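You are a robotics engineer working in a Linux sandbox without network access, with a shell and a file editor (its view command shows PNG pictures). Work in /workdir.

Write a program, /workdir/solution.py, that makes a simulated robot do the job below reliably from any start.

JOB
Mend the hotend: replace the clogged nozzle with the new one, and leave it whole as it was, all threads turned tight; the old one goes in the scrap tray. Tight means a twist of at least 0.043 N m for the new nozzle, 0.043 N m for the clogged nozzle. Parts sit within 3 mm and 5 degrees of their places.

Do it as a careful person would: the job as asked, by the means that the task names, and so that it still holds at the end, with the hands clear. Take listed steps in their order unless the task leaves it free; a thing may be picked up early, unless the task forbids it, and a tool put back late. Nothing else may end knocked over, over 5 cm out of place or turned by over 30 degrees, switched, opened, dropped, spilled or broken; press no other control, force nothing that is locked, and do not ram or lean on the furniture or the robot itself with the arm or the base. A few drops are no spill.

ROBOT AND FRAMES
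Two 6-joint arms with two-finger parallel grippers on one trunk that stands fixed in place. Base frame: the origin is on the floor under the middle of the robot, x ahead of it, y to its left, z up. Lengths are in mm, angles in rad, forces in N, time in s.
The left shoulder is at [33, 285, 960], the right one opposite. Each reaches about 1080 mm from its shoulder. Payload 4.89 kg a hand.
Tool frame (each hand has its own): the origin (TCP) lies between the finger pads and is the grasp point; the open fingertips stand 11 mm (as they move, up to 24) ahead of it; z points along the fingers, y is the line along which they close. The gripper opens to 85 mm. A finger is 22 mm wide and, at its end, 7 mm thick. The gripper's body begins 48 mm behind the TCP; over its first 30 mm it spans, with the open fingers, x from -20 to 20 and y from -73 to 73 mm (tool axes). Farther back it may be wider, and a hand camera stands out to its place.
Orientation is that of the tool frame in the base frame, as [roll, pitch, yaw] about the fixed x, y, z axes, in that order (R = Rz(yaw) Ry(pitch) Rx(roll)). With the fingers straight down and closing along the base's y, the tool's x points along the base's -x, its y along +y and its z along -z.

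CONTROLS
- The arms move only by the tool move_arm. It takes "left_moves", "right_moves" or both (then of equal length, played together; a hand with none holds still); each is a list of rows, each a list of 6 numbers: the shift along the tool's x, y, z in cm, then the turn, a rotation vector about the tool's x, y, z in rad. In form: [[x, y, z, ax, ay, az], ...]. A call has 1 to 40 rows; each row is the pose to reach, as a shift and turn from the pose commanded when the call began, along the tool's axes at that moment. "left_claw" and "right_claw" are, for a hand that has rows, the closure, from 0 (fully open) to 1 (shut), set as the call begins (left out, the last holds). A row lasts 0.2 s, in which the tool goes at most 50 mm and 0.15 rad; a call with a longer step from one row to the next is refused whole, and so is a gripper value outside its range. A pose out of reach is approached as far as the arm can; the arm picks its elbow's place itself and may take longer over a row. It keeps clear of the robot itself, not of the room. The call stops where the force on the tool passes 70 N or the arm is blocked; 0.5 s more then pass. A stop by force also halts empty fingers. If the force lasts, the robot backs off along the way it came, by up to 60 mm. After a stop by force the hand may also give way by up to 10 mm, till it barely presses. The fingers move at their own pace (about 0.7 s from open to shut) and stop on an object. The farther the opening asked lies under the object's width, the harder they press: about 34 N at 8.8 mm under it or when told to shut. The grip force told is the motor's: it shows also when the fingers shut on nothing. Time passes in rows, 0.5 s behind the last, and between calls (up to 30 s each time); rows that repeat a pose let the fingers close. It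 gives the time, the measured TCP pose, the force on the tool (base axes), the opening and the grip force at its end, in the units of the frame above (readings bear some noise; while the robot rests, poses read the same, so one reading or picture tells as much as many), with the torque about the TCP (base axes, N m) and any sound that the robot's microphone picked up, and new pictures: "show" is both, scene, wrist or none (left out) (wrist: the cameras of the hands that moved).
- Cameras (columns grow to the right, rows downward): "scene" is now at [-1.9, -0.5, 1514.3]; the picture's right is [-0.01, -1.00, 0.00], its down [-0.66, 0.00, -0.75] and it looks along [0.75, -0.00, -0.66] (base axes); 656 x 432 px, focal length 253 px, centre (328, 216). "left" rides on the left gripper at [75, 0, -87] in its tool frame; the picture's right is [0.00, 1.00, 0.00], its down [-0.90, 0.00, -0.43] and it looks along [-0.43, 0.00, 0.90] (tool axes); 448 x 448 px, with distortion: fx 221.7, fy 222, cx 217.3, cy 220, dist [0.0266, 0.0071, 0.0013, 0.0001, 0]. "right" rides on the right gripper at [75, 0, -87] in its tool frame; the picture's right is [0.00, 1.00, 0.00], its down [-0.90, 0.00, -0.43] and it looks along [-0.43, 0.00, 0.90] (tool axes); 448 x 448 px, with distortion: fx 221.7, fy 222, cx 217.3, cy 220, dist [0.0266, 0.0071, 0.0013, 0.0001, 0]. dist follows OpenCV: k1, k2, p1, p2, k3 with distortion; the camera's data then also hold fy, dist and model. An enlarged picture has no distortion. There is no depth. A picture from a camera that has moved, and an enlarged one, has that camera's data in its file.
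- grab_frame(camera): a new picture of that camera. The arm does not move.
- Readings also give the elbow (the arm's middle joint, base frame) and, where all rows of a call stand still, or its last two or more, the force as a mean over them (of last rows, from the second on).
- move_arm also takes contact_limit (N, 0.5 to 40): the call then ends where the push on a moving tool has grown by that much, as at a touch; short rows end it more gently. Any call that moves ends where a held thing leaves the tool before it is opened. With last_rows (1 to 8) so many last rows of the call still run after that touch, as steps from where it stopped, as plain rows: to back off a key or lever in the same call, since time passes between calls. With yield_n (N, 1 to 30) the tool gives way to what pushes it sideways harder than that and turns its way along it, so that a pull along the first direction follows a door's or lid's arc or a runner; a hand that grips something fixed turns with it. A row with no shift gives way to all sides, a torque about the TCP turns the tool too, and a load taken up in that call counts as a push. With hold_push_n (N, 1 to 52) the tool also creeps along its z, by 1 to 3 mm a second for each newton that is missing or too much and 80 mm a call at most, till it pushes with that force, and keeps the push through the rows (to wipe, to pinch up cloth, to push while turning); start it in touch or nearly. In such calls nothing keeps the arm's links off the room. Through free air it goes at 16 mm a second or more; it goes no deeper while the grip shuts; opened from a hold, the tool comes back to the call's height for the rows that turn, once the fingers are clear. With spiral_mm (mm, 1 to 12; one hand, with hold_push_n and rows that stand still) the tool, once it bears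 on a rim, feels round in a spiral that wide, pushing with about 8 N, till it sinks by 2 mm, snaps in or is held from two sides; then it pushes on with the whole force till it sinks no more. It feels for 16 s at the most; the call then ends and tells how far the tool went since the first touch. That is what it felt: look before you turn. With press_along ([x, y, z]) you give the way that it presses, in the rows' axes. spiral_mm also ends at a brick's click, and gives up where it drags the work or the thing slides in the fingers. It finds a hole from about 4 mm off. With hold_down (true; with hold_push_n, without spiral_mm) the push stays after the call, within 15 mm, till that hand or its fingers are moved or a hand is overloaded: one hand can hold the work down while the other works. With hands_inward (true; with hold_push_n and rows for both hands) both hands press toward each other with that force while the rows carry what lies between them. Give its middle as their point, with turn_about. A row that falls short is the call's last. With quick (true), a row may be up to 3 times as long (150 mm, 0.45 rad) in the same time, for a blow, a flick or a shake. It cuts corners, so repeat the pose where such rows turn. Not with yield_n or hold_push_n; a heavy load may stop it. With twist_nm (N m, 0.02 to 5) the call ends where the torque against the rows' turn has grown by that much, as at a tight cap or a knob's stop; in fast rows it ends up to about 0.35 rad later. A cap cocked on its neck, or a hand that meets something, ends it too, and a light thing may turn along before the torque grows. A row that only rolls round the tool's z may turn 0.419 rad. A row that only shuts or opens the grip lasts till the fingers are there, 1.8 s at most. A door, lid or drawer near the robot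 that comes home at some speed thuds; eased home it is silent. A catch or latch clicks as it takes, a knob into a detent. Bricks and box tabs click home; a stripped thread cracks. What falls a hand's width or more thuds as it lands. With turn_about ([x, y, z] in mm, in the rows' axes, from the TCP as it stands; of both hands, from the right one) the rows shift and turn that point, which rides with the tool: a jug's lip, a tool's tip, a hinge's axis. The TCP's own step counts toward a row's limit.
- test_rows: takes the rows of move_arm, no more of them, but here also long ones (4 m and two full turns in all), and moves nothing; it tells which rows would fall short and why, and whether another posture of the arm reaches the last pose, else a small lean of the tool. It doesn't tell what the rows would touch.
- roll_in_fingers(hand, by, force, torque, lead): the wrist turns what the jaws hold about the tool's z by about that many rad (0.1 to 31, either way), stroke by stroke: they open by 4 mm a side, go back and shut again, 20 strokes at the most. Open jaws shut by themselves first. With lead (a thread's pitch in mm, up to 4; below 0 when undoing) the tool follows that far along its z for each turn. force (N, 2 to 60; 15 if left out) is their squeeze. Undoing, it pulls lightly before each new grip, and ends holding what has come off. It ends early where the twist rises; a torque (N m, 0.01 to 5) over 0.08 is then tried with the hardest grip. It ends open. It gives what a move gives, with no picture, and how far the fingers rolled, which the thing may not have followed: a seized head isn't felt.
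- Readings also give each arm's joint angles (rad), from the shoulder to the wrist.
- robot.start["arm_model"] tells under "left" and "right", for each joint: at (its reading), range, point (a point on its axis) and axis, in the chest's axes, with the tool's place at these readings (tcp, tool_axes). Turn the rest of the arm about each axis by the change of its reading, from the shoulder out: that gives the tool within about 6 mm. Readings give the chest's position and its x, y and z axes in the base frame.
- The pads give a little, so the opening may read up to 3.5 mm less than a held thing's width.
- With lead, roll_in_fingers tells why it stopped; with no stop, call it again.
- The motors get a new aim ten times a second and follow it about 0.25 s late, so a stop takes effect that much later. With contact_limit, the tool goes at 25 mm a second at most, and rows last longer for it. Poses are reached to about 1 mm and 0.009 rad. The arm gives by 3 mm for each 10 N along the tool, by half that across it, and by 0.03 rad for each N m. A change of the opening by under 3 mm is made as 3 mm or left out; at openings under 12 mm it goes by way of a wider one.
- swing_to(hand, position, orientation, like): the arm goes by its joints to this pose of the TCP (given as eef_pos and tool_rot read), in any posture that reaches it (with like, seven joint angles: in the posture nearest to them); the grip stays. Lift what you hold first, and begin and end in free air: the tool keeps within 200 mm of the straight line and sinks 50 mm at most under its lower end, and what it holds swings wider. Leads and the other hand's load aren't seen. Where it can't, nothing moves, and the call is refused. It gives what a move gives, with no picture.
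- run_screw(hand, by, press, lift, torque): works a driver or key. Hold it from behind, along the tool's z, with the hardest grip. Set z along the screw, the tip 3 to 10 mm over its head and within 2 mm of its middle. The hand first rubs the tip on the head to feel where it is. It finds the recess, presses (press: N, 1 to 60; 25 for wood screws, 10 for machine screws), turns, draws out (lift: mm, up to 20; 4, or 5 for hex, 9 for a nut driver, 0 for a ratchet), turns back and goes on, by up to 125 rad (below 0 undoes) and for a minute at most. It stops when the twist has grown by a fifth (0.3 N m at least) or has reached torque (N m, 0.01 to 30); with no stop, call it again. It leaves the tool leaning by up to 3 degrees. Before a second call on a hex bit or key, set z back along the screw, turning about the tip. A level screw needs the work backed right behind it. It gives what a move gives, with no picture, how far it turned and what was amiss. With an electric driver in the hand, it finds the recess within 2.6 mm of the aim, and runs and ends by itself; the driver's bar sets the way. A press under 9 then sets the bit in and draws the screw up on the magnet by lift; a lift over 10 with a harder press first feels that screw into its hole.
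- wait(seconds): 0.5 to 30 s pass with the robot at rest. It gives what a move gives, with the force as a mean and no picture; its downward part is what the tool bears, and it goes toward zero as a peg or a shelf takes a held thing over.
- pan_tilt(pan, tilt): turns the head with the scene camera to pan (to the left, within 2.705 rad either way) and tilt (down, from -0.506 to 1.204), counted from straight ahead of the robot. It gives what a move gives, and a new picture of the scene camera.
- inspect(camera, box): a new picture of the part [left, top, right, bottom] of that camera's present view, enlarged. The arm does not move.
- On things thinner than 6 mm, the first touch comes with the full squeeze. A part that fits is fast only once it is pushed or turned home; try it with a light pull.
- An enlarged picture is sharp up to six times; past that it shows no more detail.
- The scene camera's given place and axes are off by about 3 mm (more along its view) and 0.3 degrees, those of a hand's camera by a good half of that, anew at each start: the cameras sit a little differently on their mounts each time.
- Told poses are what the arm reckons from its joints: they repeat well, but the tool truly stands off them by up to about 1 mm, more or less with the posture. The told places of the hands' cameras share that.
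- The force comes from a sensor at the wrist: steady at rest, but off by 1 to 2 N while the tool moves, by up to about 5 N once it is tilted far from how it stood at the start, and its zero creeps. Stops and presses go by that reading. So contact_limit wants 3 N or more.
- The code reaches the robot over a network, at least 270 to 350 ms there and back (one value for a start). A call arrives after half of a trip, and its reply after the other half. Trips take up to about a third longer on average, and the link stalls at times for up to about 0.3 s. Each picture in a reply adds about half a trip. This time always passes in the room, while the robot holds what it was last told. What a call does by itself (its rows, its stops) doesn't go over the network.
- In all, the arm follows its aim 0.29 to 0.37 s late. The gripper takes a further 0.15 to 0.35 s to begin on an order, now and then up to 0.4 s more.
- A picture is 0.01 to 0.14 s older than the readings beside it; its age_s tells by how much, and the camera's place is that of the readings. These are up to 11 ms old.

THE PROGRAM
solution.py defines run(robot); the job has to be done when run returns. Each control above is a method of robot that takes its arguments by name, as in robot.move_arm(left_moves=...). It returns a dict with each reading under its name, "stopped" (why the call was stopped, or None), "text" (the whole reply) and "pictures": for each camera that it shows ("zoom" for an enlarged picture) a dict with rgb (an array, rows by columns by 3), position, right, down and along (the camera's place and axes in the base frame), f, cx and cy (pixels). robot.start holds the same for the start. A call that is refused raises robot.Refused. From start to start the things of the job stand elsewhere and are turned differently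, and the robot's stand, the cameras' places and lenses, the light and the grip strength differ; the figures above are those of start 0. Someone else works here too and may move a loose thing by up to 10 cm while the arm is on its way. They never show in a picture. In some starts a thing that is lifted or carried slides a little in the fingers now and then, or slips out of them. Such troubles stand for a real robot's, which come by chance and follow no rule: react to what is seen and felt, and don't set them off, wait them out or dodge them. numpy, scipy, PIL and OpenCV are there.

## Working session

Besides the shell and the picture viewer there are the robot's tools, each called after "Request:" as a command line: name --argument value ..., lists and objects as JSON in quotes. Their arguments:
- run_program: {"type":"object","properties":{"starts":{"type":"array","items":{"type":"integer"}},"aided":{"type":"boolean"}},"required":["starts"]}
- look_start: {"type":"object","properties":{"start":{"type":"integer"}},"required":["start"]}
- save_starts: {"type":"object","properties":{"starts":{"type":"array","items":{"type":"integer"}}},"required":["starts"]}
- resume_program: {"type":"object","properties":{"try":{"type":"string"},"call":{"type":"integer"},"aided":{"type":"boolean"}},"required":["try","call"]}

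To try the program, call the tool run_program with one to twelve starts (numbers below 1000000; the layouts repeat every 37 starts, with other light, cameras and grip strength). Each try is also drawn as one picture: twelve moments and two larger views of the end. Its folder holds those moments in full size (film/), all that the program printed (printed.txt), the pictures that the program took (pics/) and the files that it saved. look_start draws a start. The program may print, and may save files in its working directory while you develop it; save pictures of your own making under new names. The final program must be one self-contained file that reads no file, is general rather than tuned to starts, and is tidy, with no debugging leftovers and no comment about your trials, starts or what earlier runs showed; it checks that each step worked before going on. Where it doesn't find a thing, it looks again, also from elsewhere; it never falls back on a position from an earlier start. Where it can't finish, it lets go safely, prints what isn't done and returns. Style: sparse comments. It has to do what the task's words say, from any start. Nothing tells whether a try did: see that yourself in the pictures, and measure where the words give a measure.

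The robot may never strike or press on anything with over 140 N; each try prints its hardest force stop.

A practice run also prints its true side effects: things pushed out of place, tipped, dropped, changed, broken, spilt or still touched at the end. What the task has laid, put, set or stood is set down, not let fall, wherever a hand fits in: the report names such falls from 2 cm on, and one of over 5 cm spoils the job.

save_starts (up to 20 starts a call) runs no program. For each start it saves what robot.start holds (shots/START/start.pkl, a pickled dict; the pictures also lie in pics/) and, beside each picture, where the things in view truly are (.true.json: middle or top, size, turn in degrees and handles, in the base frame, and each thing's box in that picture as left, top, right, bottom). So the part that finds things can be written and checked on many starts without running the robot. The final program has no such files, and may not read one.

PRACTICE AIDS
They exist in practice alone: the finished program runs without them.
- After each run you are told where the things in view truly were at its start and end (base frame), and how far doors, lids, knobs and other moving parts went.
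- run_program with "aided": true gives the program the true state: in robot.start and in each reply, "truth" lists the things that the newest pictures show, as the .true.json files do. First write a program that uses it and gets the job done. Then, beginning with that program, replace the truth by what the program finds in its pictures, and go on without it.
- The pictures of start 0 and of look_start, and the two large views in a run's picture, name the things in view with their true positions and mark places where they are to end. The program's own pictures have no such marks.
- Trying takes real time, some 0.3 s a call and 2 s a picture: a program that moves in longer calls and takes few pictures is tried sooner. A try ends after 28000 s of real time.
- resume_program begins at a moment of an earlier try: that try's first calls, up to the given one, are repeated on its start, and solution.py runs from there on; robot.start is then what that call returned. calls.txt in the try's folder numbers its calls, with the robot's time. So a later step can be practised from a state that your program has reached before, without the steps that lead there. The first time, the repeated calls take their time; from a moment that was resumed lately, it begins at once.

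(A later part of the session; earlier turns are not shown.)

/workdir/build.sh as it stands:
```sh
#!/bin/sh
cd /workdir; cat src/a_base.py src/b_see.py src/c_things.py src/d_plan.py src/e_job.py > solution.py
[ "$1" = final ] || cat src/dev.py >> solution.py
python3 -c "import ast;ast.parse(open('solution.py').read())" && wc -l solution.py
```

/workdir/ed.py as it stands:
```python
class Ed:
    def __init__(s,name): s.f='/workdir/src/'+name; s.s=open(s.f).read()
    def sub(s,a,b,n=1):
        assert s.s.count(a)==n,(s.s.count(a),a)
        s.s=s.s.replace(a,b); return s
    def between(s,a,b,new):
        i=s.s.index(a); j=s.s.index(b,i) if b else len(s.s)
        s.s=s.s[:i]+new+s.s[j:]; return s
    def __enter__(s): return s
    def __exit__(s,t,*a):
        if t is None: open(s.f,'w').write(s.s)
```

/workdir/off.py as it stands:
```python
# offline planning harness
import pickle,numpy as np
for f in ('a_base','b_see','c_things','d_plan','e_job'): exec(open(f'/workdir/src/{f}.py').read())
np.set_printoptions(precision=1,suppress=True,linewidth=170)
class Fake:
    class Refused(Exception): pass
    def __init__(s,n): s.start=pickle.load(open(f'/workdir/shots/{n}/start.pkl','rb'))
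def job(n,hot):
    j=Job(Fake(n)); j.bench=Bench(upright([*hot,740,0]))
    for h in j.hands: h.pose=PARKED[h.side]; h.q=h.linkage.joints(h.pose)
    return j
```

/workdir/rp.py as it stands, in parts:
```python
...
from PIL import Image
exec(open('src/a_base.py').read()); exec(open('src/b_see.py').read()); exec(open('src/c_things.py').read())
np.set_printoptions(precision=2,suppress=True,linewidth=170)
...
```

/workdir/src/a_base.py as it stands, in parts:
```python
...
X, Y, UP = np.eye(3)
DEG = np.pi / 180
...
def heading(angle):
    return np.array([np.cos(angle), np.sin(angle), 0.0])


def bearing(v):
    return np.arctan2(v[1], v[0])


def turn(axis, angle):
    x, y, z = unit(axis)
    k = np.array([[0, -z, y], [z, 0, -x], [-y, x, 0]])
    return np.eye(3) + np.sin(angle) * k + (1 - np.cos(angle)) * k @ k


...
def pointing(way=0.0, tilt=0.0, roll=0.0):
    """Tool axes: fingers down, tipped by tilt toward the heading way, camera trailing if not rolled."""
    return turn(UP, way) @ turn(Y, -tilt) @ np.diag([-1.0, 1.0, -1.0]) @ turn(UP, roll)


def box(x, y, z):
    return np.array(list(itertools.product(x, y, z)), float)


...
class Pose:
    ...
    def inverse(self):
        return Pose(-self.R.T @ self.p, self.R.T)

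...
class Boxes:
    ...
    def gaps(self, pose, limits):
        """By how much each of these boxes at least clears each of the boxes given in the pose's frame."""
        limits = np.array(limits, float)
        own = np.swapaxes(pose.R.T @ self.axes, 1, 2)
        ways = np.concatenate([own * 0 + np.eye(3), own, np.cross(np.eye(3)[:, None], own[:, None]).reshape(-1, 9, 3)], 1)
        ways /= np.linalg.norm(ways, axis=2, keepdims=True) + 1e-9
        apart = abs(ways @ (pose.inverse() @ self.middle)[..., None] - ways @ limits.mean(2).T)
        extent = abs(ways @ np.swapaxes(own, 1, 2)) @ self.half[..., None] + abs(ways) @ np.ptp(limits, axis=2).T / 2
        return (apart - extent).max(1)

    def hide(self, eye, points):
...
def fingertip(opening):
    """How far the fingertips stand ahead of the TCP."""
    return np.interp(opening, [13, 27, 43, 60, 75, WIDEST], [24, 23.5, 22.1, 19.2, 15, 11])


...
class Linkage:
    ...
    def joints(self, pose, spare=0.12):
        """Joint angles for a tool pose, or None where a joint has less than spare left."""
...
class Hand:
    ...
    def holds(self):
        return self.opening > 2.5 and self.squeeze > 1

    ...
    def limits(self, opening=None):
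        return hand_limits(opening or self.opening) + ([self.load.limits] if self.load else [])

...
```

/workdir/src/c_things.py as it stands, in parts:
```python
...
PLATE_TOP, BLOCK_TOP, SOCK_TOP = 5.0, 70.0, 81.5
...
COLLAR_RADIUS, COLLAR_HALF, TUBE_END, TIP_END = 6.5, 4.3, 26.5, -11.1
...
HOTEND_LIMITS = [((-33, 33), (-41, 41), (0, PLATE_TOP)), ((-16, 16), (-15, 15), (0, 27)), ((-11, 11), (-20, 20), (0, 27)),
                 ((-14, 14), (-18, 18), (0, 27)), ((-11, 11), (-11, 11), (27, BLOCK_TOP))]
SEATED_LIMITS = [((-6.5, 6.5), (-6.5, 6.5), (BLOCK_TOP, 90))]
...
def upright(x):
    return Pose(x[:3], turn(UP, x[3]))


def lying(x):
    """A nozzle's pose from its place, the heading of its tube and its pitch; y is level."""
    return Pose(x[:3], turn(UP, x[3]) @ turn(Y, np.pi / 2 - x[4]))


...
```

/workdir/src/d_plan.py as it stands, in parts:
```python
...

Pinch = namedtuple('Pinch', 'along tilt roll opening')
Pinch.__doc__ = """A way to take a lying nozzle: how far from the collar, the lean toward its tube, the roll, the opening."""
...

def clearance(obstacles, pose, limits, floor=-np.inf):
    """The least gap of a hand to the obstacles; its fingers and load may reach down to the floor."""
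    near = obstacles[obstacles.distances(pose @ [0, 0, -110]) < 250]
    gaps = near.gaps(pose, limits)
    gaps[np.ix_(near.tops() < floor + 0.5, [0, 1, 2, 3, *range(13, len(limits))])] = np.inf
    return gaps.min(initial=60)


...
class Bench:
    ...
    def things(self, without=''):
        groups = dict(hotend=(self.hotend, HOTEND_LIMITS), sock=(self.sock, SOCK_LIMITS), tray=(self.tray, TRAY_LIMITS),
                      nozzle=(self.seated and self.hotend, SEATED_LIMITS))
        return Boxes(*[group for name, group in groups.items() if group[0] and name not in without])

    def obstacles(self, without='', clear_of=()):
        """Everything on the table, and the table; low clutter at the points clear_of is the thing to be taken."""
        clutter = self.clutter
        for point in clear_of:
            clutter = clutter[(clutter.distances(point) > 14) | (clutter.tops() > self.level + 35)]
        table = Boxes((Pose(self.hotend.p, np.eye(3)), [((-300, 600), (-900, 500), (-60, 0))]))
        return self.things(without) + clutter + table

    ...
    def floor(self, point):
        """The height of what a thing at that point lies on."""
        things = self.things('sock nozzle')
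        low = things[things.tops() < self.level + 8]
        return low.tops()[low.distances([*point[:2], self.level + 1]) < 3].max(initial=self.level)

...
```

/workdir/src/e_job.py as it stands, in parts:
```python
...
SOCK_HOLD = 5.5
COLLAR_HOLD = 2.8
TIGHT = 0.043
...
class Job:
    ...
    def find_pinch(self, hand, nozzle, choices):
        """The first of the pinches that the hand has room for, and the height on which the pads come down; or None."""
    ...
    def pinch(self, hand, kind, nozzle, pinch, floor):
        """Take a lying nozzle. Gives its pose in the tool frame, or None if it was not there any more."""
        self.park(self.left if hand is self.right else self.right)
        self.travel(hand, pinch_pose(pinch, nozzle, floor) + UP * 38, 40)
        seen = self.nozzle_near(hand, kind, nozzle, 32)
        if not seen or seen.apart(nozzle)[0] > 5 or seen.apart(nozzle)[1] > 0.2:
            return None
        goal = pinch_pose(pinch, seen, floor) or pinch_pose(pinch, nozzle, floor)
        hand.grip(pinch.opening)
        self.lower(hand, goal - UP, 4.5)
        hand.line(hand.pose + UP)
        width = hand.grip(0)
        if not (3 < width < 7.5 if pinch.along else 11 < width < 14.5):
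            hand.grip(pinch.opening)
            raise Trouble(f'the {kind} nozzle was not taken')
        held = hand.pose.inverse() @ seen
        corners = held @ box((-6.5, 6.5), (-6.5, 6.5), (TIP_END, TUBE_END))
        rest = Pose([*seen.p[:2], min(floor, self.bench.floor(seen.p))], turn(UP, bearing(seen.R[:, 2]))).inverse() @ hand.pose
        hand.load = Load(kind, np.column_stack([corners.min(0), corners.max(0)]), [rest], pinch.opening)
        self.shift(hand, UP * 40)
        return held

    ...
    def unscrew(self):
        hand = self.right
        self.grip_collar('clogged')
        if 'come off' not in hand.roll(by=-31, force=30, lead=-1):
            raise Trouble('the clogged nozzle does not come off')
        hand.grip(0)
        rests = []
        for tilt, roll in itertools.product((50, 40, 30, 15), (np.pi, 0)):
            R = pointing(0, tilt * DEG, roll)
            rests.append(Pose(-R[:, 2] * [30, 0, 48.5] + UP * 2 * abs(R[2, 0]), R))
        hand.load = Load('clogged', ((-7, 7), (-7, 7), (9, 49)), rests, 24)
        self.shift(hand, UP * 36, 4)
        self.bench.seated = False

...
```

View /tmp/m.png

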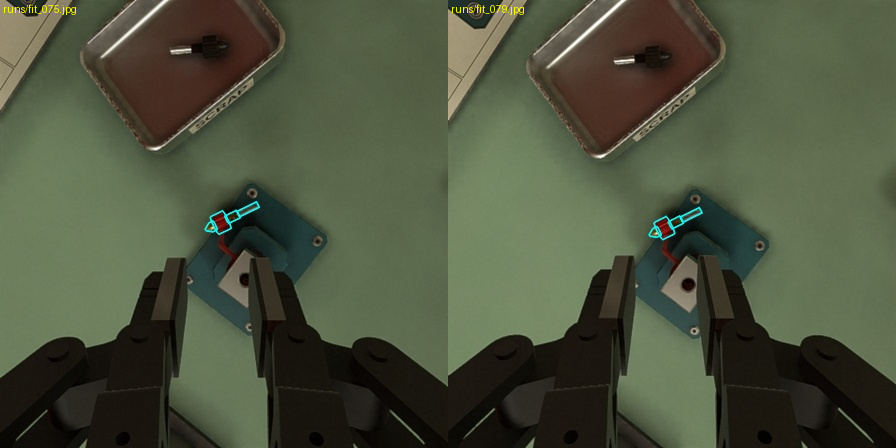

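```bash
cd /workdir && python3 - <<'EOF'
from ed import Ed
with Ed('d_plan.py') as e:
    e.between("Pinch = namedtuple","def clearance",'''Pinch = namedtuple('Pinch', 'part shift opening tilt cant roll')
Pinch.__doc__ = """A way to take a lying nozzle; tilt leans the hand about the line of closing, cant across it."""

# What may be pinched: its place along the nozzle, its width, and the turn of the hand from across the nozzle.
PARTS = dict(collar=(0, 13, 0), tube=(20, 4.5, 0), ends=((TIP_END + TUBE_END) / 2, TUBE_END - TIP_END, np.pi / 2))

# Leaning by 45 degrees, a quarter turn of the hand stands the nozzle on its tube.
FOR_INSERTION = [Pinch('collar', 0, opening, 45 * DEG, 0, np.pi) for opening in (27, 21)]
FOR_CARRYING = [Pinch(*grip, tilt * DEG, cant * DEG, roll)
                for grips, cants in (([('collar', 0, 27), ('collar', 0, 20), ('tube', 0, 18), ('tube', 6, 12)], [0]),
                                     ([('collar', shift, 19) for shift in (0, -7, 7)], [12, -12, 20, -20]),
                                     ([('ends', shift, 46) for shift in (0, -6, 6)], [0]))
                for cant in cants for grip in grips for tilt in (0, 15, -15, 30, -30, 45, -45, 55, -55) for roll in (0, np.pi)]


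def pinch_pose(pinch, nozzle, floor):
    """The tool pose for a pinch, the pads 1 mm over the floor; None if they would not catch the right part."""
    place, _, across = PARTS[pinch.part]
    middle, way, tip = nozzle @ (UP * place), bearing(nozzle.R[:, 2]) + across, fingertip(0)
    cant = turn(heading(way), pinch.cant)
    tool = Pose(middle, cant @ pointing(way, pinch.tilt, pinch.roll))
    lowest = (tool @ box((-11, 11), np.multiply((-1, 1), pinch.opening / 2 + 7), [tip]))[:, 2].min()
    tool = tool + cant[:, 2] * (floor + 1 - lowest) / cant[2, 2]

    def between_pads(tool, points):
        local = tool.inverse() @ points
        return (abs(local[:, 0]) < 11) & (local[:, 2] < tip + 0.5)

    run = np.arange(-45, 45, 0.25)
    caught = run[between_pads(tool, middle + run[:, None] * heading(way))]
    if len(caught) == 0 or np.ptp(caught) < 2 * abs(pinch.shift) + 7:
        return None
    tool = tool + heading(way) * (pinch.shift - caught.mean())
    if pinch.part == 'tube' and between_pads(tool, nozzle @ box(np.arange(-7, 8), [0], [COLLAR_HALF + 2])).any():
        return None
    return tool


''')
with Ed('a_base.py') as e:
    e.sub('''        return (apart - extent).max(1)
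''','''        return np.where(extent > 1e-3, apart - extent, -np.inf).max(1)
''')
    e.sub("ways /= np.linalg.norm(ways, axis=2, keepdims=True) + 1e-9","ways /= np.linalg.norm(ways, axis=2, keepdims=True) + 1e-7")
with Ed('c_things.py') as e:
    e.sub("((-11, 11), (-11, 11), (27, BLOCK_TOP))]","((-11, 11), (-11, 11), (27, BLOCK_TOP)),\n                 ((9, 20), (-3, 3), (27, BLOCK_TOP - 3))]")
with Ed('e_job.py') as e:
    e.sub("COLLAR_HOLD = 2.8","COLLAR_HOLD = 3.7")
    e.sub("[30, 0, 48.5]","[31, 0, 49]")
    e.sub("(9, 49)), rests","(10, 50)), rests")
    e.sub("        if not (3 < width < 7.5 if pinch.along else 11 < width < 14.5):","        if abs(width - PARTS[pinch.part][1]) > 2:")
    e.sub("+ UP * 38, 40)","+ UP * 38, max(pinch.opening, 40))")
EOF
python3 - <<'EOF'
from off import *
import time
def best(j,h,nz):
    ob=j.obstacles(h); res=[]
    for lv in {j.bench.floor(nz.p),745}:
        for p in FOR_CARRYING:
            po=pinch_pose(p,nz,lv)
            if po and h.linkage.joints(po) is not None:
                res.append((round(float(min(clearance(ob,po+UP*z,h.limits(p.opening),lv) for z in (0,20,40))),1),int(lv),p.part,p.shift,p.opening,round(p.tilt/DEG),round(p.cant/DEG),round(p.roll)))
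    return sorted(res,reverse=True)
print(len(FOR_CARRYING))
for n,noz in ((13,[780.1,-49.7,746.3,44*DEG,0]),(27,[854.1,-61.4,751.7,-118*DEG,0]),(36,[854,-34,751.5,107*DEG,0])):
    j=job(n,(822.8,-52.3)); nz=lying(noz); t=time.time()
    print(n,j.bench.floor(nz.p),[j.find_pinch(h,nz,FOR_CARRYING) for h in (j.right,)],round(time.time()-t,1))
    for h in (j.right,j.left): print(h.side,best(j,h,nz)[:7])
EOF
```

```text
342
13 740.0 [None] 0.3
right [(-0.9, 740, 'collar', -7, 19, 0, -20, 3), (-0.9, 740, 'collar', -7, 19, 0, -20, 0), (-1.7, 740, 'ends', 6, 46, -15, 0, 3), (-1.7, 740, 'ends', 6, 46, -15, 0, 0), (-1.8, 740, 'ends', 0, 46, -15, 0, 3), (-1.8, 740, 'ends', 0, 46, -15, 0, 0), (-1.8, 740, 'collar', 0, 20, 15, 0, 3)]
left [(-0.9, 740, 'collar', -7, 19, 0, -20, 3), (-0.9, 740, 'collar', -7, 19, 0, -20, 0), (-1.7, 740, 'ends', 6, 46, -15, 0, 3), (-1.7, 740, 'ends', 6, 46, -15, 0, 0), (-1.8, 740, 'ends', 0, 46, -15, 0, 3), (-1.8, 740, 'ends', 0, 46, -15, 0, 0), (-1.8, 740, 'collar', 0, 20, 15, 0, 3)]
27 745.0 [(Pinch(part='ends', shift=0, opening=46, tilt=-0.2617993877991494, cant=0.0, roll=0), np.float64(745.0))] 0.1
right [(14.0, 745, 'ends', 6, 46, -15, 0, 3), (14.0, 745, 'ends', 6, 46, -15, 0, 0), (9.9, 745, 'ends', 0, 46, -15, 0, 3), (9.9, 745, 'ends', 0, 46, -15, 0, 0), (5.8, 745, 'ends', -6, 46, -15, 0, 3), (5.8, 745, 'ends', -6, 46, -15, 0, 0), (-0.7, 745, 'ends', 6, 46, 0, 0, 3)]
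left [(-9.8, 745, 'ends', 6, 46, 15, 0, 0), (-9.8, 745, 'ends', 0, 46, 15, 0, 0), (-9.8, 745, 'ends', -6, 46, 15, 0, 0), (-13.1, 745, 'ends', 0, 46, 55, 0, 0), (-15.9, 745, 'ends', 0, 46, 45, 0, 0), (-16.7, 745, 'ends', 0, 46, 30, 0, 0), (-18.8, 745, 'collar', -7, 19, 0, 12, 3)]
36 745.0 [(Pinch(part='tube', shift=6, opening=12, tilt=-0.2617993877991494, cant=0.0, roll=0), np.float64(745.0))] 0.0
right [(8.5, 745, 'tube', 6, 12, -15, 0, 3), (8.5, 745, 'tube', 6, 12, -15, 0, 0), (2.8, 745, 'tube', 0, 18, -15, 0, 3), (2.8, 745, 'tube', 0, 18, -15, 0, 0), (1.4, 745, 'ends', -6, 46, 0, 0, 3), (-1.8, 745, 'ends', 0, 46, 0, 0, 3), (-3.9, 745, 'tube', 6, 12, 0, 0, 3)]
left [(8.5, 745, 'tube', 6, 12, -15, 0, 3), (8.5, 745, 'tube', 6, 12, -15, 0, 0), (2.8, 745, 'tube', 0, 18, -15, 0, 3), (2.8, 745, 'tube', 0, 18, -15, 0, 0), (1.4, 745, 'ends', -6, 46, 0, 0, 3), (1.4, 745, 'ends', -6, 46, 0, 0, 0), (1.2, 745, 'tube', 0, 18, -55, 0, 0)]
```

```bash
cd /workdir && python3 - <<'EOF'
from off import *
rng=np.random.default_rng(0)
j=job(13,(822.8,-52.3)); nz=lying([780.1,-49.7,746.35,44*DEG,0]); h=j.right; ob=j.obstacles(h)
res=[]
for i in range(12000):
    yaw,tilt,cant=rng.uniform(-20,20),rng.uniform(-50,50),rng.uniform(-35,10); x0=rng.uniform(-11,11); d=rng.uniform(1,6); op=rng.choice([17,19])
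    way=(44+yaw)*DEG; R=turn(heading(way),cant*DEG)@pointing(way,tilt*DEG,0)
    po=Pose(nz.p-R@[x0,0,24-d],R)
    lim=h.limits(op+abs(yaw)*0.1)
    low=(po@box((-11,11),(-op/2-7,op/2+7),[24]))[:,2].min()-740
    if low<0.5: continue
    c=clearance(ob,po,lim,740)
    res.append((round(min(c,3),1)+min(d,3)/3,round(c,1),round(d,1),round(low,1),round(yaw),round(tilt),round(cant),round(x0),int(op)))
for r in sorted(res,reverse=True)[:12]: print([float(x) for x in r])
print('small yaw')
for r in [r for r in sorted(res,reverse=True) if abs(r[4])<5][:8]: print([float(x) for x in r])
EOF
```

```text
[3.4806591072536417, 3.5, 1.4, 0.8, -12.0, 23.0, -12.0, 8.0, 17.0]
[3.4690237880515724, 3.6, 1.4, 1.5, -12.0, 45.0, -13.0, 10.0, 17.0]
[3.4541326268094297, 3.0, 1.4, 1.8, -18.0, 20.0, -7.0, 7.0, 17.0]
[3.445933975410486, 4.2, 1.3, 1.2, -15.0, 0.0, -14.0, -10.0, 17.0]
[3.3686630348024162, 5.0, 1.1, 1.3, -15.0, -1.0, -15.0, -11.0, 17.0]
[3.3678922321267986, 3.5, 1.1, 2.3, -18.0, 32.0, -11.0, 11.0, 17.0]
[3.3632245474527744, 3.0, 1.1, 2.0, 1.0, 34.0, -12.0, 11.0, 19.0]
[3.3616082122234583, 4.2, 1.1, 0.9, -14.0, 33.0, -17.0, 11.0, 17.0]
[3.3521602772593773, 3.3, 1.1, 0.6, -11.0, 2.0, -14.0, -7.0, 19.0]
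[3.221037193845298, 2.7, 1.6, 2.2, -16.0, -2.0, -9.0, -10.0, 19.0]
[3.1784400397133163, 2.6, 1.7, 0.6, 1.0, 25.0, -14.0, 10.0, 17.0]
[3.001065341428235, 2.6, 1.2, 1.2, -14.0, 21.0, -7.0, 5.0, 19.0]
small yaw
[3.3632245474527744, 3.0, 1.1, 2.0, 1.0, 34.0, -12.0, 11.0, 19.0]
[3.1784400397133163, 2.6, 1.7, 0.6, 1.0, 25.0, -14.0, 10.0, 17.0]
[2.479164343541915, 2.0, 1.4, 2.4, -3.0, 1.0, -8.0, -11.0, 17.0]
[2.2211778178446835, 1.3, 2.8, 0.8, -4.0, 29.0, -10.0, 10.0, 19.0]
[2.037383181723338, 1.7, 1.0, 2.6, 1.0, 24.0, -10.0, 11.0, 17.0]
[1.9699767589841657, 1.4, 1.7, 1.8, -2.0, 47.0, -8.0, 10.0, 19.0]
[1.7417238857200938, 1.3, 1.3, 0.5, -3.0, 16.0, -6.0, 0.0, 19.0]
[1.6794334239584414, 1.1, 1.7, 1.9, 1.0, 3.0, -6.0, -9.0, 19.0]
```

```bash
cd /workdir && python3 - <<'EOF'
from ed import Ed
with Ed('d_plan.py') as e:
    e.between("Pinch = namedtuple","def clearance",'''Pinch = namedtuple('Pinch', 'place yaw shift opening tilt roll')
Pinch.__doc__ = """A way to take a lying nozzle: where along it, turned by how much from square across it,
with the pads how far off centre and how wide apart, the hand leaning about their line of closing."""

# Leaning by 45 degrees, a quarter turn of the hand stands the nozzle on its tube.
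FOR_INSERTION = [Pinch(0, 0, 0, opening, 45 * DEG, np.pi) for opening in (27, 21)]
BY_COLLAR = [(0, 0, 0, 27), (0, 0, 0, 20), (0, 0, -6, 20), (0, 0, 6, 20)]
BY_TUBE = [(20, 0, 0, 18), (20, 0, 6, 12)]
BY_ENDS = [((TIP_END + TUBE_END) / 2, 90, shift, 46) for shift in (0, -6, 6)]
ASLANT = [(0, yaw, shift, opening) for yaw in (25, -25, 45, -45) for shift, opening in ((-5, 26), (0, 32))]
FOR_CARRYING = [Pinch(place, yaw * DEG, shift, opening, tilt * DEG, roll)
                for place, yaw, shift, opening in BY_COLLAR + BY_TUBE + BY_ENDS + ASLANT
                for tilt in (0, 15, -15, 30, -30, 45, -45, 55, -55) for roll in (0, np.pi)]


def pinch_pose(pinch, nozzle, floor):
    """The tool pose for a pinch, the pads 1 mm over the floor; None if they would not catch the right part."""
    middle, way = nozzle @ (UP * pinch.place), bearing(nozzle.R[:, 2]) + pinch.yaw
    R, tip = pointing(way, pinch.tilt, pinch.roll), fingertip(0)
    tool = Pose([*middle[:2], floor + 1 + 11 * abs(R[2, 0]) + tip * abs(R[2, 2])], R)

    def between_pads(tool, points):
        local = tool.inverse() @ points
        return (abs(local[:, 0]) < 11) & (local[:, 2] < tip)

    run = np.arange(-45, 45, 0.25)
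    caught = run[between_pads(tool, middle + run[:, None] * heading(way))]
    if len(caught) == 0 or np.ptp(caught) < 2 * abs(pinch.shift) + 7:
        return None
    tool = tool + heading(way) * (pinch.shift - caught.mean())
    if pinch.opening < 19 and between_pads(tool, nozzle @ box(np.arange(-7, 8), [0], [COLLAR_HALF + 2])).any():
        return None
    return tool


''')
with Ed('e_job.py') as e:
    e.sub('''        width = hand.grip(0)
        if abs(width - PARTS[pinch.part][1]) > 2:
            hand.grip(pinch.opening)
''','''        hand.grip(0)
        if not hand.holds():
''')
EOF
python3 - <<'EOF'
from off import *
import time
for n,noz in ((13,[780.1,-49.7,746.3,44*DEG,0]),(27,[854.1,-61.4,751.7,-118*DEG,0]),(36,[854,-34,751.5,107*DEG,0])):
    j=job(n,(822.8,-52.3)); nz=lying(noz); t=time.time()
    print(n,j.bench.floor(nz.p),[j.find_pinch(h,nz,FOR_CARRYING) for h in (j.right,)],round(time.time()-t,1))
rng=np.random.default_rng(1)
def cover(j,centre,rad,n,thing):
    ok=0;tot=0;bad=[]
    while tot<n:
        p=np.array([*(centre+rng.uniform(-rad,rad,2)),0]); fl=j.bench.floor(p); nz=lying([*p[:2],fl+6.35,rng.uniform(-3.14,3.14),0])
        ob=j.bench.things()
        if ob.gaps(nz,[((-6.3,6.3),(-6.3,6.3),(-4.3,4.3)),((-1.3,1.3),(-2,2),(-11,26.5))]).min()<-0.1: continue
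        tot+=1
        r=[j.find_pinch(h,nz,FOR_CARRYING) for h in (j.right,)]
        if not r[0]: r=[j.find_pinch(j.left,nz,FOR_CARRYING)]
        if r[0]: ok+=1
        else: bad.append((*(np.round(nz.p[:2]-centre)),round(bearing(nz.R[:,2])/DEG)))
    print(thing,ok,'/',tot,[tuple(int(x) for x in b) for b in bad])
j=job(13,(822.8,-52.3)); j.bench.sock=None; j.bench.seated=False
cover(j,np.array([822.8,-52.3]),55,80,'hotend')
j.bench.tray=upright([930,-200,740,0.3]); cover(j,np.array([930,-200.]),72,80,'tray')
EOF
```

```text
13 740.0 [(Pinch(place=0, yaw=-0.7853981633974483, shift=-5, opening=26, tilt=0.0, roll=0), np.float64(740.0))] 0.1
27 745.0 [(Pinch(place=7.7, yaw=1.5707963267948966, shift=0, opening=46, tilt=-0.2617993877991494, roll=0), np.float64(745.0))] 0.0
36 745.0 [(Pinch(place=20, yaw=0.0, shift=6, opening=12, tilt=-0.2617993877991494, roll=0), np.float64(745.0))] 0.0
hotend 79 / 80 [(25, 17, -25)]
tray 69 / 80 [(-14, -21, 171), (60, 51, -100), (-60, -27, -88), (42, 0, -99), (3, -53, 9), (32, -2, 103), (-40, 14, 11), (-4, -29, 29), (-24, -26, 106), (24, 61, -164), (66, -44, -66)]
```

```bash
cd /workdir && ./build.sh
```

```text
1438 solution.py
```

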